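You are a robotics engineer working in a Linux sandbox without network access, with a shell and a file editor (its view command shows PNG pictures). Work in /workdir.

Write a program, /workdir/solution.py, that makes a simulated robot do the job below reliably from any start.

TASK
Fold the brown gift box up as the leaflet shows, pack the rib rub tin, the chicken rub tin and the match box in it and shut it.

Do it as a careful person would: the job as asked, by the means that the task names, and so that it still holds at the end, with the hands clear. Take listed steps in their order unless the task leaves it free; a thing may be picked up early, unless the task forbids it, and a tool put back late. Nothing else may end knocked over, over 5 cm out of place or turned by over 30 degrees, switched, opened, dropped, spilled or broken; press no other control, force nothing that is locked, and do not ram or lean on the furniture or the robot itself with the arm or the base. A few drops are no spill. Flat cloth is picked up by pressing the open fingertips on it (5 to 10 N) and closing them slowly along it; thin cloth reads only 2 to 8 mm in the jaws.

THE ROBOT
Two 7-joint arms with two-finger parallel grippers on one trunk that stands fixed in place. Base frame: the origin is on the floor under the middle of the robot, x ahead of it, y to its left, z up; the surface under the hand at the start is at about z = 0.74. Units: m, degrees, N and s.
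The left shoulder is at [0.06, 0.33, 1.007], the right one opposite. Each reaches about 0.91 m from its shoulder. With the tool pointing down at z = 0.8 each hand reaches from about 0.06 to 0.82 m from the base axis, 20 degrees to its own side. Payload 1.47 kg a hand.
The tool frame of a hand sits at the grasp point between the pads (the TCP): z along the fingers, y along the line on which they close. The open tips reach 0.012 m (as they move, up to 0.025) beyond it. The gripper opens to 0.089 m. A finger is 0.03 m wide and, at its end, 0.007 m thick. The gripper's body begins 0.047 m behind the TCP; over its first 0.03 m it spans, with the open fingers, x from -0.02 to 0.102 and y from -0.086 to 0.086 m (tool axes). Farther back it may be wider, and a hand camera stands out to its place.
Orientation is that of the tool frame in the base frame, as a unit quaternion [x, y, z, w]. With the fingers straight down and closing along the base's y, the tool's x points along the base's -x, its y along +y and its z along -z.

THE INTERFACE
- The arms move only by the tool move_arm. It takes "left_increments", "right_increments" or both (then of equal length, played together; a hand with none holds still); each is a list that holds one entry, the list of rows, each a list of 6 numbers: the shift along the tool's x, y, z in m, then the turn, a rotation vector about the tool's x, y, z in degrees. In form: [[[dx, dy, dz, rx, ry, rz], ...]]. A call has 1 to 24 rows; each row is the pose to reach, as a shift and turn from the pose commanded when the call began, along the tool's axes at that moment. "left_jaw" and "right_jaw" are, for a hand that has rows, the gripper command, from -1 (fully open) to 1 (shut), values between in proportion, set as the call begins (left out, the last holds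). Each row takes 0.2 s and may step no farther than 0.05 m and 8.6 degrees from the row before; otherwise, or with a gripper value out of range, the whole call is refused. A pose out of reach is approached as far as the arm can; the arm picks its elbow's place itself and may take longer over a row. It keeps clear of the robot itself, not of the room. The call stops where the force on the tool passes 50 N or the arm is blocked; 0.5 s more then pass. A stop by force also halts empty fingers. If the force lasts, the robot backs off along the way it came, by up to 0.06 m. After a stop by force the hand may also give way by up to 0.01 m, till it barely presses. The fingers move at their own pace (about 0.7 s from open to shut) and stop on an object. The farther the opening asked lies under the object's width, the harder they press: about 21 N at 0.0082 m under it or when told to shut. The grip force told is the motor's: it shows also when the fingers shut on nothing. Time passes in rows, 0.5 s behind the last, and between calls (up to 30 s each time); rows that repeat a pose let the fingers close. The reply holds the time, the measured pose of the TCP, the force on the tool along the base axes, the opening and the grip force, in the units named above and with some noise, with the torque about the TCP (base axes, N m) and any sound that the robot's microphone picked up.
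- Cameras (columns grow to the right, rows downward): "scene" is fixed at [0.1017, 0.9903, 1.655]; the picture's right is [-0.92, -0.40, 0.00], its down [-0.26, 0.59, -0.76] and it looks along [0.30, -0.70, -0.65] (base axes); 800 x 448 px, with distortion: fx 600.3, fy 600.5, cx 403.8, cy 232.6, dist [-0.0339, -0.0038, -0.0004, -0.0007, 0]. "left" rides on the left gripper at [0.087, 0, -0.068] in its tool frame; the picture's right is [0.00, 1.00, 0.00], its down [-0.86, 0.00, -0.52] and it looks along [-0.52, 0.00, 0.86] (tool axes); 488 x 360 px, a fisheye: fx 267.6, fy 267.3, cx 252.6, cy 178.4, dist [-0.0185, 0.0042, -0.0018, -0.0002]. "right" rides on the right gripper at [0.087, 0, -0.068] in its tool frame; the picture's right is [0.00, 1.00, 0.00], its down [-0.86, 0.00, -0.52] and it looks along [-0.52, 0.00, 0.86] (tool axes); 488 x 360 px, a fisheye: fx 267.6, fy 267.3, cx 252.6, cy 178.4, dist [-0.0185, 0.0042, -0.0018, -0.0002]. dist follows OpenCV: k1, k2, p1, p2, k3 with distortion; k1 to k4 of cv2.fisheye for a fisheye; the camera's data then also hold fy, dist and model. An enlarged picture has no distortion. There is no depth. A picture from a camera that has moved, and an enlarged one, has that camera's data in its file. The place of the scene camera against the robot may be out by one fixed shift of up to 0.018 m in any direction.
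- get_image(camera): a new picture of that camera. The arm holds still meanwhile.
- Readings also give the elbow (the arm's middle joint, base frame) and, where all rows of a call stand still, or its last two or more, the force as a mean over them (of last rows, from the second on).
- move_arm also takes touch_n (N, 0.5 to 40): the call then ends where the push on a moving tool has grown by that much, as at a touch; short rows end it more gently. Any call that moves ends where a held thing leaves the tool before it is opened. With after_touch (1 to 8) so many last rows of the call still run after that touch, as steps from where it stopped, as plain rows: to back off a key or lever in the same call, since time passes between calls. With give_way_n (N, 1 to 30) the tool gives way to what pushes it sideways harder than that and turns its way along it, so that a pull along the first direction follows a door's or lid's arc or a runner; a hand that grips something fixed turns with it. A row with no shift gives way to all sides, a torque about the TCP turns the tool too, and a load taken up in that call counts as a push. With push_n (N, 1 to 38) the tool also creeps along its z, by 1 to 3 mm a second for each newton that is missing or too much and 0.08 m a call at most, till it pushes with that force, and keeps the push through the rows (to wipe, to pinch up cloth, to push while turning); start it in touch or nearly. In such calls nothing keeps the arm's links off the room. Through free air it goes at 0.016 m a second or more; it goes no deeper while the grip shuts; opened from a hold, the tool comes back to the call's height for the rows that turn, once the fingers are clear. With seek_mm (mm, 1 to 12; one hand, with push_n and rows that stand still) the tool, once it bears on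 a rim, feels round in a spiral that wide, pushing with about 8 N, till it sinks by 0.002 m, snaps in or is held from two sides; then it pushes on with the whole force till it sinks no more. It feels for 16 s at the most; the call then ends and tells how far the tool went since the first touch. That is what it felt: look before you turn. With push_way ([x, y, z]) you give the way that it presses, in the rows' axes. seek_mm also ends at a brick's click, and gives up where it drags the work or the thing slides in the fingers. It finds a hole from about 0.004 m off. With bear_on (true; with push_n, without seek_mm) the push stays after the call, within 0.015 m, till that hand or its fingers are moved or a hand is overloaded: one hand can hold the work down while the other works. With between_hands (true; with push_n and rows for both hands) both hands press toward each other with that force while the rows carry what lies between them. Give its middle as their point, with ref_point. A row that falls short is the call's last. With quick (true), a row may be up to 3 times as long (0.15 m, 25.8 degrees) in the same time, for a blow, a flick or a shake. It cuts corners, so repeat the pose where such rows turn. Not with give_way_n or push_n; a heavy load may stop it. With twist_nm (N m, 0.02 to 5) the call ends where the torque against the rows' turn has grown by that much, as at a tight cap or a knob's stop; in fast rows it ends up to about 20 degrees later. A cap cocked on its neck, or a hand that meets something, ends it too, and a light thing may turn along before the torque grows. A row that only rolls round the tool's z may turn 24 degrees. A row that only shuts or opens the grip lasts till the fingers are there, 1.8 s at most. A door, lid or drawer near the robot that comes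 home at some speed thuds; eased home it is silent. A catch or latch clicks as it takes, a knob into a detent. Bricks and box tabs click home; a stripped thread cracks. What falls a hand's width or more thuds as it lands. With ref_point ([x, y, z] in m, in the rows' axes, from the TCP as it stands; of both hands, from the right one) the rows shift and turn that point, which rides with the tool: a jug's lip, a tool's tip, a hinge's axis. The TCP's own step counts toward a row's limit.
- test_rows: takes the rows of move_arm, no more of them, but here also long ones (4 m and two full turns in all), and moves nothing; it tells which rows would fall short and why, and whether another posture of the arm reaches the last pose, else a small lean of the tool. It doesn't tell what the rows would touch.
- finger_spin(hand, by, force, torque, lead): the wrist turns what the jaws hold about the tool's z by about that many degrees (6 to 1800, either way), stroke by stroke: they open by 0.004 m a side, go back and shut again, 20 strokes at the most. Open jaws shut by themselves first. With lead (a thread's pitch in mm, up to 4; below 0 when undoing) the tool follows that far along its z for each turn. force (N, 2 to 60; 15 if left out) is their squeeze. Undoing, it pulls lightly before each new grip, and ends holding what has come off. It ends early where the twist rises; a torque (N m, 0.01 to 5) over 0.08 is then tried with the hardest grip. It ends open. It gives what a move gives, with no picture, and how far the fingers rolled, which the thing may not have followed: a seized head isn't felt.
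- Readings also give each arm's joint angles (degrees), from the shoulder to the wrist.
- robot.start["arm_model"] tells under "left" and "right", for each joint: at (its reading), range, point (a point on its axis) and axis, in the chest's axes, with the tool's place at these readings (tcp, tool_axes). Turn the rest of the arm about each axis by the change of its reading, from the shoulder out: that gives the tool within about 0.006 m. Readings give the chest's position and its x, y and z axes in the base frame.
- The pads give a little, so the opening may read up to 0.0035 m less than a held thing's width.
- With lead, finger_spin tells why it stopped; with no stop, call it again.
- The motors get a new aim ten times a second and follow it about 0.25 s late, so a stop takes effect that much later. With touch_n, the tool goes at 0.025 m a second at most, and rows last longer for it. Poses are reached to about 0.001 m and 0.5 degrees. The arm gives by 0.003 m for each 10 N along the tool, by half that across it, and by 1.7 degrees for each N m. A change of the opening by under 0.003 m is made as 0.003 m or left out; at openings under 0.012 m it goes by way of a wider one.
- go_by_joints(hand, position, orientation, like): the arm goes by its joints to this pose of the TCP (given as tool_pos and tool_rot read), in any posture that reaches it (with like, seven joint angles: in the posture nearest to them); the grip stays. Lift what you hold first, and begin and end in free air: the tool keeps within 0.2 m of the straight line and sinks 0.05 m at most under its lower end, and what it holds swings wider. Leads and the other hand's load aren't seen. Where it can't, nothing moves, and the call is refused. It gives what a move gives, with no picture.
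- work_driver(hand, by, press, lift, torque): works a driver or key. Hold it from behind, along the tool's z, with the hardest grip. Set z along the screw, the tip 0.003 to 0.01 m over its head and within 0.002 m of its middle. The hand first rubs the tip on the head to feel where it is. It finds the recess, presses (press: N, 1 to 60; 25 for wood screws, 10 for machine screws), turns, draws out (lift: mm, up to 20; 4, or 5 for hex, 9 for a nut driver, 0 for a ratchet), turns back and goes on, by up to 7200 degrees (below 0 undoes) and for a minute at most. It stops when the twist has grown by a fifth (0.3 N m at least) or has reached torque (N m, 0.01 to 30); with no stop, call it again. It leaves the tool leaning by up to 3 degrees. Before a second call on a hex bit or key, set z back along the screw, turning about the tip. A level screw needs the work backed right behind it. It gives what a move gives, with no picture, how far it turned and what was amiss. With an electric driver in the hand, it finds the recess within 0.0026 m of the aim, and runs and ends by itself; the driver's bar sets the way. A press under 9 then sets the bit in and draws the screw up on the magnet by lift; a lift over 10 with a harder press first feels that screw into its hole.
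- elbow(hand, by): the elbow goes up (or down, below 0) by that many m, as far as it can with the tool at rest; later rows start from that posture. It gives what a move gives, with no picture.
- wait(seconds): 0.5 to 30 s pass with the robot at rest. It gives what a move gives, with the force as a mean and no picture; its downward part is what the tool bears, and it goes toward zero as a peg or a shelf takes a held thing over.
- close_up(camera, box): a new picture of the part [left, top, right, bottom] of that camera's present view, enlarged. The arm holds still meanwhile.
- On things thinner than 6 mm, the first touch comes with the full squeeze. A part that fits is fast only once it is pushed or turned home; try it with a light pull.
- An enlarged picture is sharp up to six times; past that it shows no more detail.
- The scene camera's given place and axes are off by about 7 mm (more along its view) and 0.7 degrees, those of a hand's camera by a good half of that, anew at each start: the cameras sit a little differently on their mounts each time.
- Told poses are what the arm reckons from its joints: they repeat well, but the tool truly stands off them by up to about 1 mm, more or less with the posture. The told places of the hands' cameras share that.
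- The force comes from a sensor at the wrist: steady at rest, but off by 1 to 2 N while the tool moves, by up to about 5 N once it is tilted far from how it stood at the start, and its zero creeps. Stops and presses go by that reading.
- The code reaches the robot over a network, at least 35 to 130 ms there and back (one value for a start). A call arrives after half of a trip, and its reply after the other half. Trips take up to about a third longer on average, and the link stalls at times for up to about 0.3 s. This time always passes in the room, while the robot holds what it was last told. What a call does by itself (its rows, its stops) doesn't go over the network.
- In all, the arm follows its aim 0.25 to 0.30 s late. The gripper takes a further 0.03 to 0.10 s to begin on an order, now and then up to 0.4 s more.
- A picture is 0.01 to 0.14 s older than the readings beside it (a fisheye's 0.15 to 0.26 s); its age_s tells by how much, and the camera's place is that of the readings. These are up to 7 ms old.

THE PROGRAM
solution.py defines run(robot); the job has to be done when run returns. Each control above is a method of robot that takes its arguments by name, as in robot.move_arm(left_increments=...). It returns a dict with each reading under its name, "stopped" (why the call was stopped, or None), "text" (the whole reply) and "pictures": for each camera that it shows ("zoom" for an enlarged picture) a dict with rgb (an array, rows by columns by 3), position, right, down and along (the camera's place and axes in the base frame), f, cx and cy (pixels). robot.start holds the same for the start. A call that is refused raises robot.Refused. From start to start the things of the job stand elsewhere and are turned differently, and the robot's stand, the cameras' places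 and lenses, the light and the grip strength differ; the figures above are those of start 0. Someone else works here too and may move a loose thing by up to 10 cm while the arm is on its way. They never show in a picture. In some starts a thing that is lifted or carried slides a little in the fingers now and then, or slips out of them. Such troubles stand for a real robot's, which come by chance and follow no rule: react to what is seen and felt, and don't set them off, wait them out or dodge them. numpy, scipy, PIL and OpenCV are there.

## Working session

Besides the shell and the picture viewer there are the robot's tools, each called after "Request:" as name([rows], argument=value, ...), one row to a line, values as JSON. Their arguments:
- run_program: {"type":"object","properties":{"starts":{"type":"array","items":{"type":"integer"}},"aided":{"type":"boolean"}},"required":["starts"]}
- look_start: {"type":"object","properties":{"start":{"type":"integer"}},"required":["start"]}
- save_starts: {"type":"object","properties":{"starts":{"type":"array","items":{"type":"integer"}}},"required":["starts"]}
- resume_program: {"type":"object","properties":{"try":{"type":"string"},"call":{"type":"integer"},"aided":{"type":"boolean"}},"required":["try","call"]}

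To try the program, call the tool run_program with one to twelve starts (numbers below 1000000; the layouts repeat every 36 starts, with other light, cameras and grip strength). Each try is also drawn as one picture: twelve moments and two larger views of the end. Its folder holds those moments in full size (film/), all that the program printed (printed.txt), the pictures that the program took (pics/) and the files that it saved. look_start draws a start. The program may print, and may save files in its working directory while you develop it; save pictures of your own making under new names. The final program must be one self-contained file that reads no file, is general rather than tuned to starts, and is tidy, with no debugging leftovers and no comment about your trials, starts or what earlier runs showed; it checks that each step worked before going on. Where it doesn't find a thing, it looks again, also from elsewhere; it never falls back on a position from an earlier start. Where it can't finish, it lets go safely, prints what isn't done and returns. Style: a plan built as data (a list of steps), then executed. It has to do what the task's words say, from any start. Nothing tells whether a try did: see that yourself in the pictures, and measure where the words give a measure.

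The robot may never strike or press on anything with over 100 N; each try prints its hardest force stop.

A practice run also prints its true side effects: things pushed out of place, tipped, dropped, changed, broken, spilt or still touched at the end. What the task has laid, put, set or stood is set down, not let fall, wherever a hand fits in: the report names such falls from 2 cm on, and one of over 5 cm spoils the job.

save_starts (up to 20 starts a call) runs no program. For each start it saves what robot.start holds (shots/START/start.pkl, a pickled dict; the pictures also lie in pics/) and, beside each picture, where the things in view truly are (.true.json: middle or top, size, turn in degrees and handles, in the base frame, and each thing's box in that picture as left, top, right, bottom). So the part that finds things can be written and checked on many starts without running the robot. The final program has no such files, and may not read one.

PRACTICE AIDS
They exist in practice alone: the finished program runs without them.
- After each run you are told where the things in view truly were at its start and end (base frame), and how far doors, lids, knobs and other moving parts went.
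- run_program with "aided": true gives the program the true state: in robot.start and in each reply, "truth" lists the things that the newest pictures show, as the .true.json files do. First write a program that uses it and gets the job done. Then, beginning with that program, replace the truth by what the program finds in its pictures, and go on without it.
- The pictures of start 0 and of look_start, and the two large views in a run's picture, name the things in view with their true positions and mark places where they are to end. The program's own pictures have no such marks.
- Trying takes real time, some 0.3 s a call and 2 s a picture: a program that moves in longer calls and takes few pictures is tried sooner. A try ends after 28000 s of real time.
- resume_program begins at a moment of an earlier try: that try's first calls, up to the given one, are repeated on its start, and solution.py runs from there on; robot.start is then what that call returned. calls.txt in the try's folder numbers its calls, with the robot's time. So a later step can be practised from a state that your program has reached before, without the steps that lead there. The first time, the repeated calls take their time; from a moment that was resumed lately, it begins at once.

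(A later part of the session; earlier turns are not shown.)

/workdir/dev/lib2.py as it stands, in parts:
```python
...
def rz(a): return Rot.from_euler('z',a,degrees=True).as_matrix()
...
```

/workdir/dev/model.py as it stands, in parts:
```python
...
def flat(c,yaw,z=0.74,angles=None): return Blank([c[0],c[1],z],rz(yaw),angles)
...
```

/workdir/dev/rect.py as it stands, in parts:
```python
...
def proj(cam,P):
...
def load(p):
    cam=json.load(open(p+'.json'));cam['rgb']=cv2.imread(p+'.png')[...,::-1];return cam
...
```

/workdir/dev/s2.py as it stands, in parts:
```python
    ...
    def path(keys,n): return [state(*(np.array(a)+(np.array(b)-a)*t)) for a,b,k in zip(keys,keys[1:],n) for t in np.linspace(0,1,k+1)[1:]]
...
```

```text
start 19: the program ran to its end; ended at 11 s after 14 calls; force stops 0; side effects: none; picture: runs/033_start19/film.png
truly, at the start (base frame, m): brown gift box middle [0.669, -0.027, 0.741], turned 51.0 degrees; rib rub tin middle [0.474, -0.326, 0.748], turned 133.0 degrees; brown gift box inside top [0.666, -0.025, 0.743], turned 51.0 degrees; chicken rub tin middle [0.701, -0.397, 0.748], turned 96.0 degrees; match box middle [0.729, 0.322, 0.748], turned -70.0 degrees; brown gift box lid middle [0.51, 0.101, 0.741], turned to -0.0 degrees (shut 90.0, open 0.0); brown gift box tuck flap middle [0.434, 0.162, 0.741], turned to -0.0 degrees (shut 90.0, open 0.0); brown gift box left lid wing middle [0.431, 0.004, 0.741], turned to 0.0 degrees (shut 90.0, open 0.0); brown gift box back wall middle [0.589, 0.037, 0.741], turned to -0.0 degrees (shut 90.0, open 0.0); brown gift box right lid wing middle [0.587, 0.198, 0.741], turned to 0.0 degrees (shut 90.0, open 0.0); brown gift box left back ear middle [0.505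, -0.069, 0.741], turned to 0.0 degrees (shut 90.0, open 0.0); brown gift box left inner wall middle [0.529, -0.202, 0.741], turned to 0.0 degrees (shut 90.0, open 0.0); brown gift box right back ear middle [0.675, 0.142, 0.741], turned to 0.0 degrees (shut 90.0, open 0.0); brown gift box left wall top middle [0.553, -0.171, 0.741], turned to 0.0 degrees (shut 90.0, open 0.0); brown gift box left outer wall middle [0.578, -0.14, 0.741], turned to 0.0 degrees (shut 90.0, open 0.0); brown gift box right outer wall middle [0.76, 0.085, 0.741], turned to 0.0 degrees (shut 90.0, open 0.0)
truly, at the end (base frame, m): brown gift box middle [0.669, -0.027, 0.741], turned 51.0 degrees; rib rub tin middle [0.474, -0.326, 0.748], turned 133.0 degrees; brown gift box inside top [0.666, -0.025, 0.743], turned 51.0 degrees; chicken rub tin middle [0.701, -0.397, 0.748], turned 96.0 degrees; match box middle [0.729, 0.322, 0.748], turned -70.0 degrees; brown gift box tuck flap middle [0.434, 0.162, 0.741], turned to -0.0 degrees (shut 90.0, open 0.0); brown gift box left inner wall middle [0.529, -0.202, 0.741], turned to 0.0 degrees (shut 90.0, open 0.0); brown gift box left wall top middle [0.553, -0.171, 0.741], turned to 0.0 degrees (shut 90.0, open 0.0); brown gift box lid middle [0.51, 0.101, 0.741], turned to -0.0 degrees (shut 90.0, open 0.0); brown gift box right lid wing middle [0.587, 0.198, 0.741], turned to 0.0 degrees (shut 90.0, open 0.0); brown gift box left outer wall middle [0.578, -0.14, 0.741], turned to 0.0 degrees (shut 90.0, open 0.0); brown gift box left back ear middle [0.505, -0.069, 0.741], turned to 0.0 degrees (shut 90.0, open 0.0); brown gift box left front ear middle [0.664, -0.196, 0.741], turned to -0.0 degrees (shut 90.0, open 0.0); brown gift box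 left lid wing middle [0.431, 0.004, 0.741], turned to 0.0 degrees (shut 90.0, open 0.0); brown gift box back wall middle [0.589, 0.037, 0.741], turned to -0.0 degrees (shut 90.0, open 0.0); brown gift box right back ear middle [0.675, 0.142, 0.741], turned to 0.0 degrees (shut 90.0, open 0.0)
truly, parts that move: brown gift box lid turns from 90 (shut) to 0 (open) degrees: -0 at the start, -0 to -0 on the way, -0 at the end; brown gift box tuck flap turns from 90 (shut) to 0 (open) degrees: -0 at the start, -0 to -0 on the way, -0 at the end; brown gift box left lid wing turns from 90 (shut) to 0 (open) degrees: 0 at the start, 0 to 0 on the way, 0 at the end; brown gift box back wall turns from 90 (shut) to 0 (open) degrees: -0 at the start, -0 to -0 on the way, -0 at the end; brown gift box right lid wing turns from 90 (shut) to 0 (open) degrees: 0 at the start, 0 to 0 on the way, 0 at the end; brown gift box left back ear turns from 90 (shut) to 0 (open) degrees: 0 at the start, 0 to 0 on the way, 0 at the end; brown gift box left inner wall turns from 90 (shut) to 0 (open) degrees: 0 at the start, 0 to 0 on the way, 0 at the end; brown gift box right back ear turns from 90 (shut) to 0 (open) degrees: 0 at the start, 0 to 0 on the way, 0 at the end
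left [  15.   -9.    3.  109.    0.   81. -163.]
right [  11.  -10.    6.  109.    1.   81. -163.]
left [  9. -10.   8. 108.   1.  81. -73.]
right [  6. -10.  11. 109.   2.  81. -74.]
left [  2. -10.  14. 108.   2.  81.  16.]
right [ -0. -10.  16. 108.   3.  81.  15.]
left [ -9. -10.  24. 109.   4.  81. 104.]
right [ -7. -10.  22. 109.   4.  81. 104.]

start 23: the program ran to its end; ended at 10 s after 14 calls; force stops 0; side effects: none; picture: runs/033_start23/film.png
truly, at the start (base frame, m): brown gift box middle [0.551, 0.004, 0.741], turned 137.0 degrees; rib rub tin middle [0.335, -0.396, 0.748], turned 179.0 degrees; brown gift box inside top [0.548, 0.001, 0.743], turned 137.0 degrees; chicken rub tin middle [0.619, -0.294, 0.748], turned -10.0 degrees; match box middle [0.414, 0.338, 0.748], turned -72.0 degrees; brown gift box left lid wing middle [0.501, -0.231, 0.741], turned to 0.0 degrees (shut 90.0, open 0.0); brown gift box right outer wall middle [0.445, 0.103, 0.741], turned to 0.0 degrees (shut 90.0, open 0.0); brown gift box right wall top middle [0.416, 0.131, 0.741], turned to 0.0 degrees (shut 90.0, open 0.0); brown gift box tuck flap middle [0.344, -0.216, 0.741], turned to -0.0 degrees (shut 90.0, open 0.0); brown gift box right inner wall middle [0.388, 0.157, 0.741], turned to 0.0 degrees (shut 90.0, open 0.0); brown gift box right front ear middle [0.522, 0.171, 0.741], turned to -0.0 degrees (shut 90.0, open 0.0); brown gift box left back ear middle [0.58, -0.163, 0.741], turned to 0.0 degrees (shut 90.0, open 0.0); brown gift box lid middle [0.411, -0.145, 0.741], turned to 0.0 degrees (shut 90.0, open 0.0); brown gift box right back ear middle [0.383, 0.022, 0.741], turned to 0.0 degrees (shut 90.0, open 0.0);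 brown gift box front wall middle [0.621, 0.079, 0.741], turned to 0.0 degrees (shut 90.0, open 0.0); brown gift box back wall middle [0.48, -0.071, 0.741], turned to -0.0 degrees (shut 90.0, open 0.0)
truly, at the end (base frame, m): brown gift box middle [0.551, 0.004, 0.741], turned 137.0 degrees; rib rub tin middle [0.335, -0.396, 0.748], turned 179.0 degrees; brown gift box inside top [0.548, 0.001, 0.743], turned 137.0 degrees; chicken rub tin middle [0.619, -0.294, 0.748], turned -10.0 degrees; match box middle [0.414, 0.338, 0.748], turned -72.0 degrees; brown gift box left lid wing middle [0.501, -0.231, 0.741], turned to 0.0 degrees (shut 90.0, open 0.0); brown gift box right front ear middle [0.522, 0.171, 0.741], turned to -0.0 degrees (shut 90.0, open 0.0); brown gift box lid middle [0.411, -0.145, 0.741], turned to 0.0 degrees (shut 90.0, open 0.0); brown gift box right wall top middle [0.416, 0.131, 0.741], turned to 0.0 degrees (shut 90.0, open 0.0); brown gift box right inner wall middle [0.388, 0.157, 0.741], turned to 0.0 degrees (shut 90.0, open 0.0); brown gift box right outer wall middle [0.445, 0.103, 0.741], turned to 0.0 degrees (shut 90.0, open 0.0); brown gift box left back ear middle [0.58, -0.163, 0.741], turned to 0.0 degrees (shut 90.0, open 0.0); brown gift box tuck flap middle [0.344, -0.216, 0.741], turned to -0.0 degrees (shut 90.0, open 0.0); brown gift box back wall middle [0.48, -0.071, 0.741], turned to -0.0 degrees (shut 90.0, open 0.0); brown gift box front wall middle [0.621, 0.079, 0.741], turned to 0.0 degrees (shut 90.0, open 0.0); brown gift box right back ear middle [0.383, 0.022, 0.741], turned to 0.0 degrees (shut 90.0, open 0.0)
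truly, parts that move: brown gift box left lid wing turns from 90 (shut) to 0 (open) degrees: 0 at the start, 0 to 0 on the way, 0 at the end; brown gift box right outer wall turns from 90 (shut) to 0 (open) degrees: 0 at the start, 0 to 0 on the way, 0 at the end; brown gift box right wall top turns from 90 (shut) to 0 (open) degrees: 0 at the start, 0 to 0 on the way, 0 at the end; brown gift box tuck flap turns from 90 (shut) to 0 (open) degrees: -0 at the start, -0 to -0 on the way, -0 at the end; brown gift box right inner wall turns from 90 (shut) to 0 (open) degrees: 0 at the start, 0 to 0 on the way, 0 at the end; brown gift box right front ear turns from 90 (shut) to 0 (open) degrees: -0 at the start, -0 to -0 on the way, -0 at the end; brown gift box left back ear turns from 90 (shut) to 0 (open) degrees: 0 at the start, 0 to 0 on the way, 0 at the end; brown gift box lid turns from 90 (shut) to 0 (open) degrees: 0 at the start, 0 to 0 on the way, 0 at the end
left [  12.  -10.    6.  109.    1.   81. -163.]
right [  11.  -10.    6.  109.    1.   81. -163.]
left [  6. -10.  11. 108.   2.  81. -74.]
right [  6. -10.  11. 109.   2.  81. -74.]
left [ -1. -10.  16. 108.   3.  81.  15.]
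right [ -0. -10.  16. 109.   3.  81.  15.]
left [ -7. -10.  22. 109.   4.  81. 104.]
right [ -7. -10.  22. 109.   4.  81. 104.]

start 28: the program ran to its end; ended at 10 s after 14 calls; force stops 0; side effects: none; picture: runs/033_start28/film.png
truly, at the start (base frame, m): brown gift box middle [0.418, 0.101, 0.741], turned -76.0 degrees; rib rub tin middle [0.35, -0.205, 0.748], turned 141.0 degrees; brown gift box inside top [0.422, 0.102, 0.743], turned -76.0 degrees; chicken rub tin middle [0.566, -0.269, 0.748], turned 12.0 degrees; match box middle [0.412, 0.515, 0.748], turned 3.0 degrees; brown gift box left back ear middle [0.484, 0.257, 0.741], turned to 0.0 degrees (shut 90.0, open 0.0); brown gift box left outer wall middle [0.383, 0.242, 0.741], turned to 0.0 degrees (shut 90.0, open 0.0); brown gift box left wall top middle [0.373, 0.28, 0.741], turned to 0.0 degrees (shut 90.0, open 0.0); brown gift box left inner wall middle [0.364, 0.319, 0.741], turned to 0.0 degrees (shut 90.0, open 0.0); brown gift box left lid wing middle [0.587, 0.272, 0.741], turned to 0.0 degrees (shut 90.0, open 0.0); brown gift box back wall middle [0.518, 0.126, 0.741], turned to -0.0 degrees (shut 90.0, open 0.0); brown gift box left front ear middle [0.287, 0.207, 0.741], turned to -0.0 degrees (shut 90.0, open 0.0); brown gift box right front ear middle [0.352, -0.055, 0.741], turned to -0.0 degrees (shut 90.0, open 0.0); brown gift box lid middle [0.617, 0.151, 0.741], turned to -0.0 degrees (shut 90.0, open 0.0); brown gift box right outer wall middle [0.453, -0.04, 0.741], turned to -0.0 degrees (shut 90.0, open 0.0); brown gift box front wall middle [0.319, 0.076, 0.741], turned to 0.0 degrees (shut 90.0, open 0.0)
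truly, at the end (base frame, m): brown gift box middle [0.418, 0.101, 0.741], turned -76.0 degrees; rib rub tin middle [0.35, -0.205, 0.748], turned 141.0 degrees; brown gift box inside top [0.422, 0.102, 0.743], turned -76.0 degrees; chicken rub tin middle [0.566, -0.269, 0.748], turned 12.0 degrees; match box middle [0.412, 0.515, 0.748], turned 3.0 degrees; brown gift box left back ear middle [0.484, 0.257, 0.741], turned to 0.0 degrees (shut 90.0, open 0.0); brown gift box right inner wall middle [0.473, -0.116, 0.741], turned to 0.0 degrees (shut 90.0, open 0.0); brown gift box back wall middle [0.518, 0.126, 0.741], turned to -0.0 degrees (shut 90.0, open 0.0); brown gift box left outer wall middle [0.383, 0.242, 0.741], turned to 0.0 degrees (shut 90.0, open 0.0); brown gift box right wall top middle [0.463, -0.078, 0.741], turned to 0.0 degrees (shut 90.0, open 0.0); brown gift box left wall top middle [0.373, 0.28, 0.741], turned to 0.0 degrees (shut 90.0, open 0.0); brown gift box left lid wing middle [0.587, 0.272, 0.741], turned to 0.0 degrees (shut 90.0, open 0.0); brown gift box lid middle [0.617, 0.151, 0.741], turned to -0.0 degrees (shut 90.0, open 0.0); brown gift box left inner wall middle [0.364, 0.319, 0.741], turned to 0.0 degrees (shut 90.0, open 0.0); brown gift box right outer wall middle [0.453, -0.04, 0.741], turned to -0.0 degrees (shut 90.0, open 0.0); brown gift box left front ear middle [0.287, 0.207, 0.741], turned to -0.0 degrees (shut 90.0, open 0.0)
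truly, parts that move: brown gift box left back ear turns from 90 (shut) to 0 (open) degrees: 0 at the start, 0 to 0 on the way, 0 at the end; brown gift box left outer wall turns from 90 (shut) to 0 (open) degrees: 0 at the start, 0 to 0 on the way, 0 at the end; brown gift box left wall top turns from 90 (shut) to 0 (open) degrees: 0 at the start, 0 to 0 on the way, 0 at the end; brown gift box left inner wall turns from 90 (shut) to 0 (open) degrees: 0 at the start, 0 to 0 on the way, 0 at the end; brown gift box left lid wing turns from 90 (shut) to 0 (open) degrees: 0 at the start, 0 to 0 on the way, 0 at the end; brown gift box back wall turns from 90 (shut) to 0 (open) degrees: -0 at the start, -0 to -0 on the way, -0 at the end; brown gift box left front ear turns from 90 (shut) to 0 (open) degrees: -0 at the start, -0 to -0 on the way, -0 at the end; brown gift box right front ear turns from 90 (shut) to 0 (open) degrees: -0 at the start, -0 to -0 on the way, -0 at the end
left [  11.  -10.    6.  109.    1.   81. -164.]
right [  12.  -10.    5.  109.    1.   81. -163.]
left [  5. -10.  11. 109.   2.  81. -74.]
right [  6. -10.  10. 108.   2.  81. -74.]
left [ -1. -10.  16. 108.   3.  81.  15.]
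right [ -0. -10.  16. 108.   3.  81.  15.]
left [ -7. -10.  22. 108.   4.  81. 104.]
right [ -7. -10.  22. 109.   4.  81. 104.]

start 29: the program ran to its end; ended at 11 s after 14 calls; force stops 0; side effects: none; picture: runs/033_start29/film.png
truly, at the start (base frame, m): brown gift box middle [0.335, 0.004, 0.741], turned -90.0 degrees; rib rub tin middle [0.338, -0.36, 0.748], turned 118.0 degrees; brown gift box inside top [0.339, 0.004, 0.743], turned -90.0 degrees; chicken rub tin middle [0.476, -0.265, 0.748], turned 109.0 degrees; match box middle [0.496, 0.364, 0.748], turned -151.0 degrees; brown gift box left back ear middle [0.438, 0.138, 0.741], turned to 0.0 degrees (shut 90.0, open 0.0); brown gift box left lid wing middle [0.541, 0.127, 0.741], turned to 0.0 degrees (shut 90.0, open 0.0); brown gift box right inner wall middle [0.334, -0.22, 0.741], turned to 0.0 degrees (shut 90.0, open 0.0); brown gift box right back ear middle [0.436, -0.132, 0.741], turned to 0.0 degrees (shut 90.0, open 0.0); brown gift box left outer wall middle [0.336, 0.149, 0.741], turned to 0.0 degrees (shut 90.0, open 0.0); brown gift box right wall top middle [0.334, -0.181, 0.741], turned to 0.0 degrees (shut 90.0, open 0.0); brown gift box left wall top middle [0.337, 0.189, 0.741], turned to 0.0 degrees (shut 90.0, open 0.0); brown gift box back wall middle [0.439, 0.003, 0.741], turned to -0.0 degrees (shut 90.0, open 0.0); brown gift box left inner wall middle [0.337, 0.228, 0.741], turned to 0.0 degrees (shut 90.0, open 0.0); brown gift box right outer wall middle [0.334, -0.141, 0.741], turned to -0.0 degrees (shut 90.0, open 0.0); brown gift box right lid wing middle [0.54, -0.122, 0.741], turned to 0.0 degrees (shut 90.0, open 0.0)
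truly, at the end (base frame, m): brown gift box middle [0.335, 0.004, 0.741], turned -90.0 degrees; rib rub tin middle [0.338, -0.36, 0.748], turned 118.0 degrees; brown gift box inside top [0.339, 0.004, 0.743], turned -90.0 degrees; chicken rub tin middle [0.476, -0.265, 0.748], turned 109.0 degrees; match box middle [0.496, 0.364, 0.748], turned -151.0 degrees; brown gift box left back ear middle [0.438, 0.138, 0.741], turned to 0.0 degrees (shut 90.0, open 0.0); brown gift box right back ear middle [0.436, -0.132, 0.741], turned to 0.0 degrees (shut 90.0, open 0.0); brown gift box right lid wing middle [0.54, -0.122, 0.741], turned to 0.0 degrees (shut 90.0, open 0.0); brown gift box left lid wing middle [0.541, 0.127, 0.741], turned to 0.0 degrees (shut 90.0, open 0.0); brown gift box left wall top middle [0.337, 0.189, 0.741], turned to 0.0 degrees (shut 90.0, open 0.0); brown gift box right wall top middle [0.334, -0.181, 0.741], turned to 0.0 degrees (shut 90.0, open 0.0); brown gift box right inner wall middle [0.334, -0.22, 0.741], turned to 0.0 degrees (shut 90.0, open 0.0); brown gift box left inner wall middle [0.337, 0.228, 0.741], turned to 0.0 degrees (shut 90.0, open 0.0); brown gift box left outer wall middle [0.336, 0.149, 0.741], turned to 0.0 degrees (shut 90.0, open 0.0); brown gift box right outer wall middle [0.334, -0.141, 0.741], turned to -0.0 degrees (shut 90.0, open 0.0); brown gift box back wall middle [0.439, 0.003, 0.741], turned to -0.0 degrees (shut 90.0, open 0.0)
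truly, parts that move: brown gift box left back ear turns from 90 (shut) to 0 (open) degrees: 0 at the start, 0 to 0 on the way, 0 at the end; brown gift box left lid wing turns from 90 (shut) to 0 (open) degrees: 0 at the start, 0 to 0 on the way, 0 at the end; brown gift box right inner wall turns from 90 (shut) to 0 (open) degrees: 0 at the start, 0 to 0 on the way, 0 at the end; brown gift box right back ear turns from 90 (shut) to 0 (open) degrees: 0 at the start, 0 to 0 on the way, 0 at the end; brown gift box left outer wall turns from 90 (shut) to 0 (open) degrees: 0 at the start, 0 to 0 on the way, 0 at the end; brown gift box right wall top turns from 90 (shut) to 0 (open) degrees: 0 at the start, 0 to 0 on the way, 0 at the end; brown gift box left wall top turns from 90 (shut) to 0 (open) degrees: 0 at the start, 0 to 0 on the way, 0 at the end; brown gift box back wall turns from 90 (shut) to 0 (open) degrees: -0 at the start, -0 to -0 on the way, -0 at the end
left [  11.  -10.    6.  109.    1.   81. -163.]
right [  12.  -10.    6.  109.    1.   81. -163.]
left [  5. -10.  11. 109.   2.  81. -74.]
right [  6.  -9.  11. 108.   2.  81. -74.]
left [ -1. -10.  17. 109.   3.  81.  15.]
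right [ -0. -10.  16. 108.   3.  81.  15.]
left [ -7. -10.  22. 108.   4.  81. 104.]
right [ -7. -10.  22. 109.   4.  81. 104.]

start 30: the program ran to its end; ended at 10 s after 14 calls; force stops 0; side effects: none; picture: runs/033_start30/film.png
truly, at the start (base frame, m): brown gift box middle [0.421, 0.055, 0.741], turned -128.0 degrees; rib rub tin middle [0.488, -0.408, 0.748], turned 164.0 degrees; brown gift box inside top [0.424, 0.053, 0.743], turned -128.0 degrees; chicken rub tin middle [0.314, -0.27, 0.748], turned 10.0 degrees; match box middle [0.361, 0.353, 0.748], turned -9.0 degrees; brown gift box right back ear middle [0.418, -0.114, 0.741], turned to 0.0 degrees (shut 90.0, open 0.0); brown gift box right lid wing middle [0.507, -0.169, 0.741], turned to 0.0 degrees (shut 90.0, open 0.0); brown gift box left outer wall middle [0.509, 0.17, 0.741], turned to 0.0 degrees (shut 90.0, open 0.0); brown gift box left front ear middle [0.423, 0.224, 0.741], turned to -0.0 degrees (shut 90.0, open 0.0); brown gift box front wall middle [0.339, 0.118, 0.741], turned to 0.0 degrees (shut 90.0, open 0.0); brown gift box left wall top middle [0.534, 0.201, 0.741], turned to 0.0 degrees (shut 90.0, open 0.0); brown gift box right inner wall middle [0.284, -0.122, 0.741], turned to 0.0 degrees (shut 90.0, open 0.0); brown gift box right wall top middle [0.308, -0.091, 0.741], turned to 0.0 degrees (shut 90.0, open 0.0); brown gift box left back ear middle [0.584, 0.1, 0.741], turned to 0.0 degrees (shut 90.0, open 0.0); brown gift box back wall middle [0.502, -0.008, 0.741], turned to -0.0 degrees (shut 90.0, open 0.0); brown gift box left inner wall middle [0.558, 0.232, 0.741], turned to 0.0 degrees (shut 90.0, open 0.0)
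truly, at the end (base frame, m): brown gift box middle [0.421, 0.055, 0.741], turned -128.0 degrees; rib rub tin middle [0.488, -0.408, 0.748], turned 164.0 degrees; brown gift box inside top [0.424, 0.053, 0.743], turned -128.0 degrees; chicken rub tin middle [0.314, -0.27, 0.748], turned 10.0 degrees; match box middle [0.361, 0.353, 0.748], turned -9.0 degrees; brown gift box right lid wing middle [0.507, -0.169, 0.741], turned to 0.0 degrees (shut 90.0, open 0.0); brown gift box left outer wall middle [0.509, 0.17, 0.741], turned to 0.0 degrees (shut 90.0, open 0.0); brown gift box left front ear middle [0.423, 0.224, 0.741], turned to -0.0 degrees (shut 90.0, open 0.0); brown gift box left wall top middle [0.534, 0.201, 0.741], turned to 0.0 degrees (shut 90.0, open 0.0); brown gift box left inner wall middle [0.558, 0.232, 0.741], turned to 0.0 degrees (shut 90.0, open 0.0); brown gift box right back ear middle [0.418, -0.114, 0.741], turned to 0.0 degrees (shut 90.0, open 0.0); brown gift box left back ear middle [0.584, 0.1, 0.741], turned to 0.0 degrees (shut 90.0, open 0.0); brown gift box front wall middle [0.339, 0.118, 0.741], turned to 0.0 degrees (shut 90.0, open 0.0); brown gift box lid middle [0.582, -0.07, 0.741], turned to -0.0 degrees (shut 90.0, open 0.0); brown gift box back wall middle [0.502, -0.008, 0.741], turned to -0.0 degrees (shut 90.0, open 0.0); brown gift box right wall top middle [0.308, -0.091, 0.741], turned to 0.0 degrees (shut 90.0, open 0.0)
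truly, parts that move: brown gift box right back ear turns from 90 (shut) to 0 (open) degrees: 0 at the start, 0 to 0 on the way, 0 at the end; brown gift box right lid wing turns from 90 (shut) to 0 (open) degrees: 0 at the start, 0 to 0 on the way, 0 at the end; brown gift box left outer wall turns from 90 (shut) to 0 (open) degrees: 0 at the start, 0 to 0 on the way, 0 at the end; brown gift box left front ear turns from 90 (shut) to 0 (open) degrees: -0 at the start, -0 to -0 on the way, -0 at the end; brown gift box front wall turns from 90 (shut) to 0 (open) degrees: 0 at the start, 0 to 0 on the way, 0 at the end; brown gift box left wall top turns from 90 (shut) to 0 (open) degrees: 0 at the start, 0 to 0 on the way, 0 at the end; brown gift box right inner wall turns from 90 (shut) to 0 (open) degrees: 0 at the start, 0 to 0 on the way, 0 at the end; brown gift box right wall top turns from 90 (shut) to 0 (open) degrees: 0 at the start, 0 to 0 on the way, 0 at the end
left [  11.  -10.    6.  109.    1.   81. -163.]
right [  12.   -9.    5.  108.    1.   81. -163.]
left [  5. -10.  11. 108.   2.  81. -74.]
right [  6. -10.  10. 109.   2.  81. -74.]
left [ -1. -10.  17. 108.   3.  81.  16.]
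right [  0. -10.  16. 108.   3.  81.  16.]
left [ -7. -10.  22. 109.   4.  81. 104.]
right [ -6. -10.  22. 109.   4.  81. 104.]

start 33: the program ran to its end; ended at 11 s after 14 calls; force stops 0; side effects: none; picture: runs/033_start33/film.png
truly, at the start (base frame, m): brown gift box middle [0.479, 0.104, 0.741], turned -100.0 degrees; rib rub tin middle [0.508, -0.349, 0.748], turned 159.0 degrees; brown gift box inside top [0.483, 0.103, 0.743], turned -100.0 degrees; chicken rub tin middle [0.773, -0.156, 0.748], turned 118.0 degrees; match box middle [0.74, 0.345, 0.748], turned 96.0 degrees; brown gift box right inner wall middle [0.439, -0.117, 0.741], turned to 0.0 degrees (shut 90.0, open 0.0); brown gift box right wall top middle [0.446, -0.078, 0.741], turned to 0.0 degrees (shut 90.0, open 0.0); brown gift box left outer wall middle [0.505, 0.246, 0.741], turned to 0.0 degrees (shut 90.0, open 0.0); brown gift box right outer wall middle [0.453, -0.039, 0.741], turned to -0.0 degrees (shut 90.0, open 0.0); brown gift box left wall top middle [0.512, 0.285, 0.741], turned to 0.0 degrees (shut 90.0, open 0.0); brown gift box left front ear middle [0.403, 0.255, 0.741], turned to -0.0 degrees (shut 90.0, open 0.0); brown gift box left inner wall middle [0.519, 0.324, 0.741], turned to 0.0 degrees (shut 90.0, open 0.0); brown gift box left back ear middle [0.603, 0.218, 0.741], turned to 0.0 degrees (shut 90.0, open 0.0); brown gift box right back ear middle [0.555, -0.047, 0.741], turned to 0.0 degrees (shut 90.0, open 0.0); brown gift box right front ear middle [0.355, -0.011, 0.741], turned to -0.0 degrees (shut 90.0, open 0.0); brown gift box front wall middle [0.378, 0.122, 0.741], turned to 0.0 degrees (shut 90.0, open 0.0)
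truly, at the end (base frame, m): brown gift box middle [0.479, 0.104, 0.741], turned -100.0 degrees; rib rub tin middle [0.508, -0.349, 0.748], turned 159.0 degrees; brown gift box inside top [0.483, 0.103, 0.743], turned -100.0 degrees; chicken rub tin middle [0.773, -0.156, 0.748], turned 118.0 degrees; match box middle [0.74, 0.345, 0.748], turned 96.0 degrees; brown gift box left outer wall middle [0.505, 0.246, 0.741], turned to 0.0 degrees (shut 90.0, open 0.0); brown gift box left front ear middle [0.403, 0.255, 0.741], turned to -0.0 degrees (shut 90.0, open 0.0); brown gift box right inner wall middle [0.439, -0.117, 0.741], turned to 0.0 degrees (shut 90.0, open 0.0); brown gift box left wall top middle [0.512, 0.285, 0.741], turned to 0.0 degrees (shut 90.0, open 0.0); brown gift box front wall middle [0.378, 0.122, 0.741], turned to 0.0 degrees (shut 90.0, open 0.0); brown gift box right wall top middle [0.446, -0.078, 0.741], turned to 0.0 degrees (shut 90.0, open 0.0); brown gift box left inner wall middle [0.519, 0.324, 0.741], turned to 0.0 degrees (shut 90.0, open 0.0); brown gift box left back ear middle [0.603, 0.218, 0.741], turned to 0.0 degrees (shut 90.0, open 0.0); brown gift box back wall middle [0.581, 0.085, 0.741], turned to -0.0 degrees (shut 90.0, open 0.0); brown gift box right outer wall middle [0.453, -0.039, 0.741], turned to -0.0 degrees (shut 90.0, open 0.0); brown gift box right back ear middle [0.555, -0.047, 0.741], turned to 0.0 degrees (shut 90.0, open 0.0)
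truly, parts that move: brown gift box right inner wall turns from 90 (shut) to 0 (open) degrees: 0 at the start, 0 to 0 on the way, 0 at the end; brown gift box right wall top turns from 90 (shut) to 0 (open) degrees: 0 at the start, 0 to 0 on the way, 0 at the end; brown gift box left outer wall turns from 90 (shut) to 0 (open) degrees: 0 at the start, 0 to 0 on the way, 0 at the end; brown gift box right outer wall turns from 90 (shut) to 0 (open) degrees: -0 at the start, -0 to -0 on the way, -0 at the end; brown gift box left wall top turns from 90 (shut) to 0 (open) degrees: 0 at the start, 0 to 0 on the way, 0 at the end; brown gift box left front ear turns from 90 (shut) to 0 (open) degrees: -0 at the start, -0 to -0 on the way, -0 at the end; brown gift box left inner wall turns from 90 (shut) to 0 (open) degrees: 0 at the start, 0 to 0 on the way, 0 at the end; brown gift box left back ear turns from 90 (shut) to 0 (open) degrees: 0 at the start, 0 to 0 on the way, 0 at the end
left [  12.  -10.    5.  109.    1.   81. -163.]
right [  12.  -10.    5.  109.    1.   81. -163.]
left [  6. -10.  10. 108.   2.  81. -74.]
right [  6. -10.  11. 109.   2.  81. -74.]
left [  0. -10.  16. 108.   2.  81.  16.]
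right [ -0. -10.  16. 109.   3.  81.  15.]
left [ -6. -10.  21. 108.   4.  81. 104.]
right [ -7. -10.  22. 109.   4.  81. 104.]

start 34: the program ran to its end; ended at 13 s after 14 calls; force stops 0; side effects: none; picture: runs/033_start34/film.png
truly, at the start (base frame, m): brown gift box middle [0.441, 0.02, 0.741], turned 159.0 degrees; rib rub tin middle [0.298, -0.416, 0.748], turned -151.0 degrees; brown gift box inside top [0.439, 0.016, 0.743], turned 159.0 degrees; chicken rub tin middle [0.54, -0.464, 0.748], turned -118.0 degrees; match box middle [0.401, 0.269, 0.748], turned 171.0 degrees; brown gift box front wall middle [0.477, 0.116, 0.741], turned to 0.0 degrees (shut 90.0, open 0.0); brown gift box right front ear middle [0.35, 0.162, 0.741], turned to -0.0 degrees (shut 90.0, open 0.0); brown gift box right outer wall middle [0.305, 0.071, 0.741], turned to -0.0 degrees (shut 90.0, open 0.0); brown gift box left front ear middle [0.603, 0.068, 0.741], turned to -0.0 degrees (shut 90.0, open 0.0); brown gift box right wall top middle [0.268, 0.085, 0.741], turned to 0.0 degrees (shut 90.0, open 0.0); brown gift box left outer wall middle [0.576, -0.031, 0.741], turned to 0.0 degrees (shut 90.0, open 0.0); brown gift box back wall middle [0.404, -0.077, 0.741], turned to -0.0 degrees (shut 90.0, open 0.0); brown gift box tuck flap middle [0.335, -0.263, 0.741], turned to -0.0 degrees (shut 90.0, open 0.0); brown gift box right inner wall middle [0.231, 0.098, 0.741], turned to 0.0 degrees (shut 90.0, open 0.0); brown gift box right back ear middle [0.278, -0.028, 0.741], turned to 0.0 degrees (shut 90.0, open 0.0); brown gift box lid middle [0.369, -0.172, 0.741], turned to 0.0 degrees (shut 90.0, open 0.0)
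truly, at the end (base frame, m): brown gift box middle [0.441, 0.02, 0.741], turned 159.0 degrees; rib rub tin middle [0.298, -0.416, 0.748], turned -151.0 degrees; brown gift box inside top [0.439, 0.016, 0.743], turned 159.0 degrees; chicken rub tin middle [0.54, -0.464, 0.748], turned -118.0 degrees; match box middle [0.401, 0.269, 0.748], turned 171.0 degrees; brown gift box left lid wing middle [0.485, -0.216, 0.741], turned to 0.0 degrees (shut 90.0, open 0.0); brown gift box front wall middle [0.477, 0.116, 0.741], turned to 0.0 degrees (shut 90.0, open 0.0); brown gift box left back ear middle [0.531, -0.123, 0.741], turned to 0.0 degrees (shut 90.0, open 0.0); brown gift box lid middle [0.369, -0.172, 0.741], turned to 0.0 degrees (shut 90.0, open 0.0); brown gift box right front ear middle [0.35, 0.162, 0.741], turned to -0.0 degrees (shut 90.0, open 0.0); brown gift box back wall middle [0.404, -0.077, 0.741], turned to -0.0 degrees (shut 90.0, open 0.0); brown gift box tuck flap middle [0.335, -0.263, 0.741], turned to -0.0 degrees (shut 90.0, open 0.0); brown gift box left front ear middle [0.603, 0.068, 0.741], turned to -0.0 degrees (shut 90.0, open 0.0); brown gift box left outer wall middle [0.576, -0.031, 0.741], turned to 0.0 degrees (shut 90.0, open 0.0); brown gift box right outer wall middle [0.305, 0.071, 0.741], turned to -0.0 degrees (shut 90.0, open 0.0); brown gift box left wall top middle [0.614, -0.045, 0.741], turned to 0.0 degrees (shut 90.0, open 0.0)
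truly, parts that move: brown gift box front wall turns from 90 (shut) to 0 (open) degrees: 0 at the start, 0 to 0 on the way, 0 at the end; brown gift box right front ear turns from 90 (shut) to 0 (open) degrees: -0 at the start, -0 to -0 on the way, -0 at the end; brown gift box right outer wall turns from 90 (shut) to 0 (open) degrees: -0 at the start, -0 to -0 on the way, -0 at the end; brown gift box left front ear turns from 90 (shut) to 0 (open) degrees: -0 at the start, -0 to -0 on the way, -0 at the end; brown gift box right wall top turns from 90 (shut) to 0 (open) degrees: 0 at the start, 0 to 0 on the way, 0 at the end; brown gift box left outer wall turns from 90 (shut) to 0 (open) degrees: 0 at the start, 0 to 0 on the way, 0 at the end; brown gift box back wall turns from 90 (shut) to 0 (open) degrees: -0 at the start, -0 to -0 on the way, -0 at the end; brown gift box tuck flap turns from 90 (shut) to 0 (open) degrees: -0 at the start, -0 to -0 on the way, -0 at the end
left [  12.  -10.    5.  109.    1.   81. -163.]
right [  12.  -10.    5.  109.    1.   81. -163.]
left [  6. -10.  10. 109.   2.  81. -74.]
right [  6. -10.  11. 108.   2.  81. -74.]
left [ -0. -10.  16. 108.   3.  81.  15.]
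right [ -0. -10.  16. 109.   3.  81.  16.]
left [ -6. -10.  22. 109.   4.  81. 104.]
right [ -7. -10.  22. 108.   4.  81. 104.]
```

```bash
cd /workdir; ls runs | tail -12; ls runs/033*/ runs/033*/pics; cat runs/033*/calls.txt
```

```text
033_start0
033_start10
033_start18
033_start19
033_start2
033_start23
033_start28
033_start29
033_start3
033_start30
033_start33
033_start34
runs/033_start0/:
calls.txt
film
film.png
log.jsonl
pics
printed.txt
solution.py

runs/033_start0/pics:
000_left.json
000_left.png
000_right.json
000_right.png
000_scene.json
000_scene.png
005_left.json
005_left.png
006_right.json
006_right.png
008_left.json
008_left.png
009_right.json
009_right.png
011_left.json
011_left.png
012_right.json
012_right.png
015_left.json
015_left.png
016_right.json
016_right.png

runs/033_start10/:
calls.txt
film
film.png
log.jsonl
pics
printed.txt
solution.py

runs/033_start10/pics:
000_left.json
000_left.png
000_right.json
000_right.png
000_scene.json
000_scene.png
005_left.json
005_left.png
006_right.json
006_right.png
008_left.json
008_left.png
009_right.json
009_right.png
011_left.json
011_left.png
012_right.json
012_right.png
014_left.json
014_left.png
016_right.json
016_right.png

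runs/033_start18/:
calls.txt
film
film.png
log.jsonl
pics
printed.txt
solution.py

runs/033_start18/pics:
000_left.json
000_left.png
000_right.json
000_right.png
000_scene.json
000_scene.png
004_left.json
004_left.png
005_right.json
005_right.png
008_left.json
008_left.png
009_right.json
009_right.png
011_left.json
011_left.png
012_right.json
012_right.png
014_left.json
014_left.png
015_right.json
015_right.png

runs/033_start19/:
calls.txt
film
film.png
log.jsonl
pics
printed.txt
solution.py

runs/033_start19/pics:
000_left.json
000_left.png
000_right.json
000_right.png
000_scene.json
000_scene.png
005_left.json
005_left.png
006_right.json
006_right.png
008_left.json
008_left.png
009_right.json
009_right.png
011_left.json
011_left.png
012_right.json
012_right.png
014_left.json
014_left.png
015_right.json
015_right.png

runs/033_start2/:
calls.txt
film
film.png
log.jsonl
pics
printed.txt
solution.py

runs/033_start2/pics:
000_left.json
000_left.png
000_right.json
000_right.png
000_scene.json
000_scene.png
005_left.json
005_left.png
006_right.json
006_right.png
008_left.json
008_left.png
009_right.json
009_right.png
011_left.json
011_left.png
012_right.json
012_right.png
015_left.json
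015_left.png
016_right.json
016_right.png

runs/033_start23/:
calls.txt
film
film.png
log.jsonl
pics
printed.txt
solution.py

runs/033_start23/pics:
000_left.json
000_left.png
000_right.json
000_right.png
000_scene.json
000_scene.png
005_left.json
005_left.png
006_right.json
006_right.png
008_left.json
008_left.png
009_right.json
009_right.png
011_left.json
011_left.png
012_right.json
012_right.png
014_left.json
014_left.png
015_right.json
015_right.png

runs/033_start28/:
calls.txt
film
film.png
log.jsonl
pics
printed.txt
solution.py

runs/033_start28/pics:
000_left.json
000_left.png
000_right.json
000_right.png
000_scene.json
000_scene.png
004_left.json
004_left.png
005_right.json
005_right.png
008_left.json
008_left.png
009_right.json
009_right.png
011_left.json
011_left.png
012_right.json
012_right.png
014_left.json
014_left.png
015_right.json
015_right.png

runs/033_start29/:
calls.txt
film
film.png
log.jsonl
pics
printed.txt
solution.py

runs/033_start29/pics:
000_left.json
000_left.png
000_right.json
000_right.png
000_scene.json
000_scene.png
005_left.json
005_left.png
006_right.json
006_right.png
008_left.json
008_left.png
009_right.json
009_right.png
011_left.json
011_left.png
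012_right.json
012_right.png
015_left.json
015_left.png
016_right.json
016_right.png

runs/033_start3/:
calls.txt
film
film.png
log.jsonl
pics
printed.txt
solution.py

runs/033_start3/pics:
000_left.json
000_left.png
000_right.json
000_right.png
000_scene.json
000_scene.png
005_left.json
005_left.png
006_right.json
006_right.png
008_left.json
008_left.png
009_right.json
009_right.png
011_left.json
011_left.png
012_right.json
012_right.png
014_left.json
014_left.png
015_right.json
015_right.png

runs/033_start30/:
calls.txt
film
film.png
log.jsonl
pics
printed.txt
solution.py

runs/033_start30/pics:
000_left.json
000_left.png
000_right.json
000_right.png
000_scene.json
000_scene.png
004_left.json
004_left.png
005_right.json
005_right.png
008_left.json
008_left.png
009_right.json
009_right.png
011_left.json
011_left.png
012_right.json
012_right.png
014_left.json
014_left.png
015_right.json
015_right.png

runs/033_start33/:
calls.txt
film
film.png
log.jsonl
pics
printed.txt
solution.py

runs/033_start33/pics:
000_left.json
000_left.png
000_right.json
000_right.png
000_scene.json
000_scene.png
005_left.json
005_left.png
006_right.json
006_right.png
008_left.json
008_left.png
009_right.json
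009_right.png
011_left.json
011_left.png
012_right.json
012_right.png
015_left.json
015_left.png
016_right.json
016_right.png

runs/033_start34/:
calls.txt
film
film.png
log.jsonl
pics
printed.txt
solution.py

runs/033_start34/pics:
000_left.json
000_left.png
000_right.json
000_right.png
000_scene.json
000_scene.png
005_left.json
005_left.png
006_right.json
006_right.png
008_left.json
008_left.png
009_right.json
009_right.png
011_left.json
011_left.png
012_right.json
012_right.png
015_left.json
015_left.png
016_right.json
016_right.png
1 1.4 s move_arm
2 2.8 s go_by_joints
3 5.9 s go_by_joints
4 6.0 s get_image
5 6.1 s get_image
6 7.6 s move_arm
7 7.7 s get_image
8 7.8 s get_image
9 9.3 s move_arm
10 9.4 s get_image
11 9.5 s get_image
12 10.9 s move_arm
13 11.1 s get_image
14 11.1 s get_image
1 1.4 s move_arm
2 2.5 s go_by_joints
3 9.8 s go_by_joints
4 9.8 s get_image
5 10.0 s get_image
6 11.4 s move_arm
7 11.5 s get_image
8 11.6 s get_image
9 13.1 s move_arm
10 13.2 s get_image
11 13.3 s get_image
12 14.7 s move_arm
13 14.8 s get_image
14 14.9 s get_image
1 1.0 s move_arm
2 2.5 s go_by_joints
3 4.8 s go_by_joints
4 4.8 s get_image
5 4.8 s get_image
6 6.2 s move_arm
7 6.3 s get_image
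8 6.3 s get_image
9 7.7 s move_arm
10 7.7 s get_image
11 7.8 s get_image
12 9.2 s move_arm
13 9.2 s get_image
14 9.2 s get_image
1 1.9 s move_arm
2 3.7 s go_by_joints
3 6.8 s go_by_joints
4 6.8 s get_image
5 6.9 s get_image
6 8.3 s move_arm
7 8.4 s get_image
8 8.4 s get_image
9 9.8 s move_arm
10 9.9 s get_image
11 9.9 s get_image
12 11.3 s move_arm
13 11.4 s get_image
14 11.4 s get_image
1 1.4 s move_arm
2 2.3 s go_by_joints
3 5.0 s go_by_joints
4 5.1 s get_image
5 5.2 s get_image
6 6.7 s move_arm
7 6.8 s get_image
8 6.9 s get_image
9 8.5 s move_arm
10 8.6 s get_image
11 8.7 s get_image
12 10.3 s move_arm
13 10.4 s get_image
14 10.5 s get_image
1 1.6 s move_arm
2 2.9 s go_by_joints
3 5.2 s go_by_joints
4 5.2 s get_image
5 5.3 s get_image
6 6.7 s move_arm
7 6.7 s get_image
8 6.8 s get_image
9 8.2 s move_arm
10 8.2 s get_image
11 8.3 s get_image
12 9.8 s move_arm
13 9.9 s get_image
14 10.0 s get_image
1 1.4 s move_arm
2 3.5 s go_by_joints
3 4.7 s go_by_joints
4 4.7 s get_image
5 4.8 s get_image
6 6.3 s move_arm
7 6.3 s get_image
8 6.4 s get_image
9 8.0 s move_arm
10 8.0 s get_image
11 8.1 s get_image
12 9.5 s move_arm
13 9.5 s get_image
14 9.6 s get_image
1 1.2 s move_arm
2 2.6 s go_by_joints
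3 5.3 s go_by_joints
4 5.4 s get_image
5 5.5 s get_image
6 7.0 s move_arm
7 7.2 s get_image
8 7.3 s get_image
9 8.8 s move_arm
10 8.9 s get_image
11 9.1 s get_image
12 10.6 s move_arm
13 10.7 s get_image
14 10.8 s get_image
1 2.4 s move_arm
2 4.0 s go_by_joints
3 7.1 s go_by_joints
4 7.2 s get_image
5 7.2 s get_image
6 8.7 s move_arm
7 8.8 s get_image
8 8.8 s get_image
9 10.2 s move_arm
10 10.3 s get_image
11 10.3 s get_image
12 11.7 s move_arm
13 11.8 s get_image
14 11.8 s get_image
1 1.1 s move_arm
2 2.4 s go_by_joints
3 4.7 s go_by_joints
4 4.8 s get_image
5 4.8 s get_image
6 6.4 s move_arm
7 6.5 s get_image
8 6.5 s get_image
9 8.0 s move_arm
10 8.0 s get_image
11 8.1 s get_image
12 9.5 s move_arm
13 9.5 s get_image
14 9.6 s get_image
1 1.2 s move_arm
2 3.6 s go_by_joints
3 5.6 s go_by_joints
4 5.7 s get_image
5 5.8 s get_image
6 7.4 s move_arm
7 7.5 s get_image
8 7.5 s get_image
9 9.0 s move_arm
10 9.0 s get_image
11 9.1 s get_image
12 10.8 s move_arm
13 10.8 s get_image
14 10.9 s get_image
1 2.0 s move_arm
2 4.0 s go_by_joints
3 7.2 s go_by_joints
4 7.3 s get_image
5 7.4 s get_image
6 9.0 s move_arm
7 9.1 s get_image
8 9.2 s get_image
9 10.7 s move_arm
10 10.8 s get_image
11 11.0 s get_image
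12 12.5 s move_arm
13 12.7 s get_image
14 12.8 s get_image
```

```bash
cd /workdir; mkdir -p src; cat > /tmp/st.py <<'E'
import sys,json,glob,pickle; sys.path.insert(0,'dev')
exec(open('dev/lib2.py').read()); exec(open('dev/model.py').read()); from rect import *
S={k:[] for k in ('table','card','rib rub tin','chicken rub tin','match box')}
for n in range(36):
    T={}
    for c in ('scene','left','right'):
        d=json.load(open(f'shots/{n}/pics/000_{c}.true.json'))
        for t in (d if isinstance(d,list) else d['things']): T[t['name']]=t
    pics=glob.glob(f'shots/{n}/pics/000_[lr]*t.png')+glob.glob(f'runs/033_start{n}/pics/0[01][1-9]_*.png')
    for p in pics:
        cam=load(p[:-4]); im=cam['rgb'].astype(float)
        def med(P):
            q=proj(cam,P); ok=(q[:,0]>5)&(q[:,0]<483)&(q[:,1]>5)&(q[:,1]<220)
            if ok.mean()<0.8: return None
            q=q[ok].round().astype(int); return np.median(im[q[:,1],q[:,0]],0)
        B=flat(T['brown gift box']['centre'],T['brown gift box']['yaw'])
        v=med([B.P(x,y) for x in range(-80,80,10) for y in range(-50,50,10)])
        if v is not None: S['card'].append(v)
        m=(im[...,0]<0.75*im[...,1])&(im[...,2]>0.8*im[...,1])&(im[...,2]<1.35*im[...,1])&(im[...,1]>50); S['table'].append(np.median(im[m],0))
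        for k in list(S)[2:]:
            if k in T:
                t=T[k]; R=rz(t['yaw']); L,W=t['size'][:2]
                v=med([np.r_[t['centre'][:2],0.756]+R@[x,y,0] for x in np.linspace(-L/2+.01,L/2-.01,8) for y in (-W/2+.006,W/2-.006)])
                if v is not None and np.linalg.norm(np.array(t['centre'])-cam['position'])<0.48: S[k].append(v)
for k,v in S.items():
    v=np.array(v); f=np.c_[np.log((v[:,0]+4)/(v[:,1]+4)),np.log((v[:,2]+4)/(v[:,1]+4)),v.max(1)]
    print(k,len(v)); print(np.percentile(f,[0,3,50,97,100],axis=0).T)
E
python3 /tmp/st.py; python3 - <<'E'
import cv2,numpy as np,glob
rows=[]
for n in (29,18):
    P=sorted(glob.glob(f'/workdir/runs/033_start{n}/pics/*t.png'))[2:]
    rows.append(np.hstack([cv2.imread(p) for p in P[0::2]])); rows.append(np.hstack([cv2.imread(p) for p in P[1::2]]))
cv2.imwrite('/tmp/a.png',cv2.resize(np.vstack(rows),None,fx=0.75,fy=0.75,interpolation=cv2.INTER_AREA))
E
```

```text
table 168
[[ -0.475  -0.461  -0.376  -0.302  -0.291]
 [ -0.037  -0.027   0.026   0.09    0.104]
 [104.    117.01  156.    185.97  198.   ]]
card 127
[[  0.063   0.077   0.153   0.215   0.242]
 [ -0.29   -0.279  -0.222  -0.16   -0.148]
 [140.    147.78  199.    242.22  254.   ]]
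rib rub tin 46
[[ -0.014   0.289   0.634   0.732   0.768]
 [ -0.09   -0.089  -0.024   0.041   0.058]
 [141.    141.525 185.5   216.575 225.   ]]
chicken rub tin 31
[[ -0.021   0.026   0.119   0.2     0.201]
 [ -0.849  -0.781  -0.654  -0.414  -0.23 ]
 [166.5   192.6   244.5   255.    255.   ]]
match box 58
[[ -0.485  -0.437  -0.358  -0.289  -0.264]
 [  0.102   0.226   0.436   0.525   0.557]
 [ 94.    117.265 180.75  216.105 237.5  ]]
```

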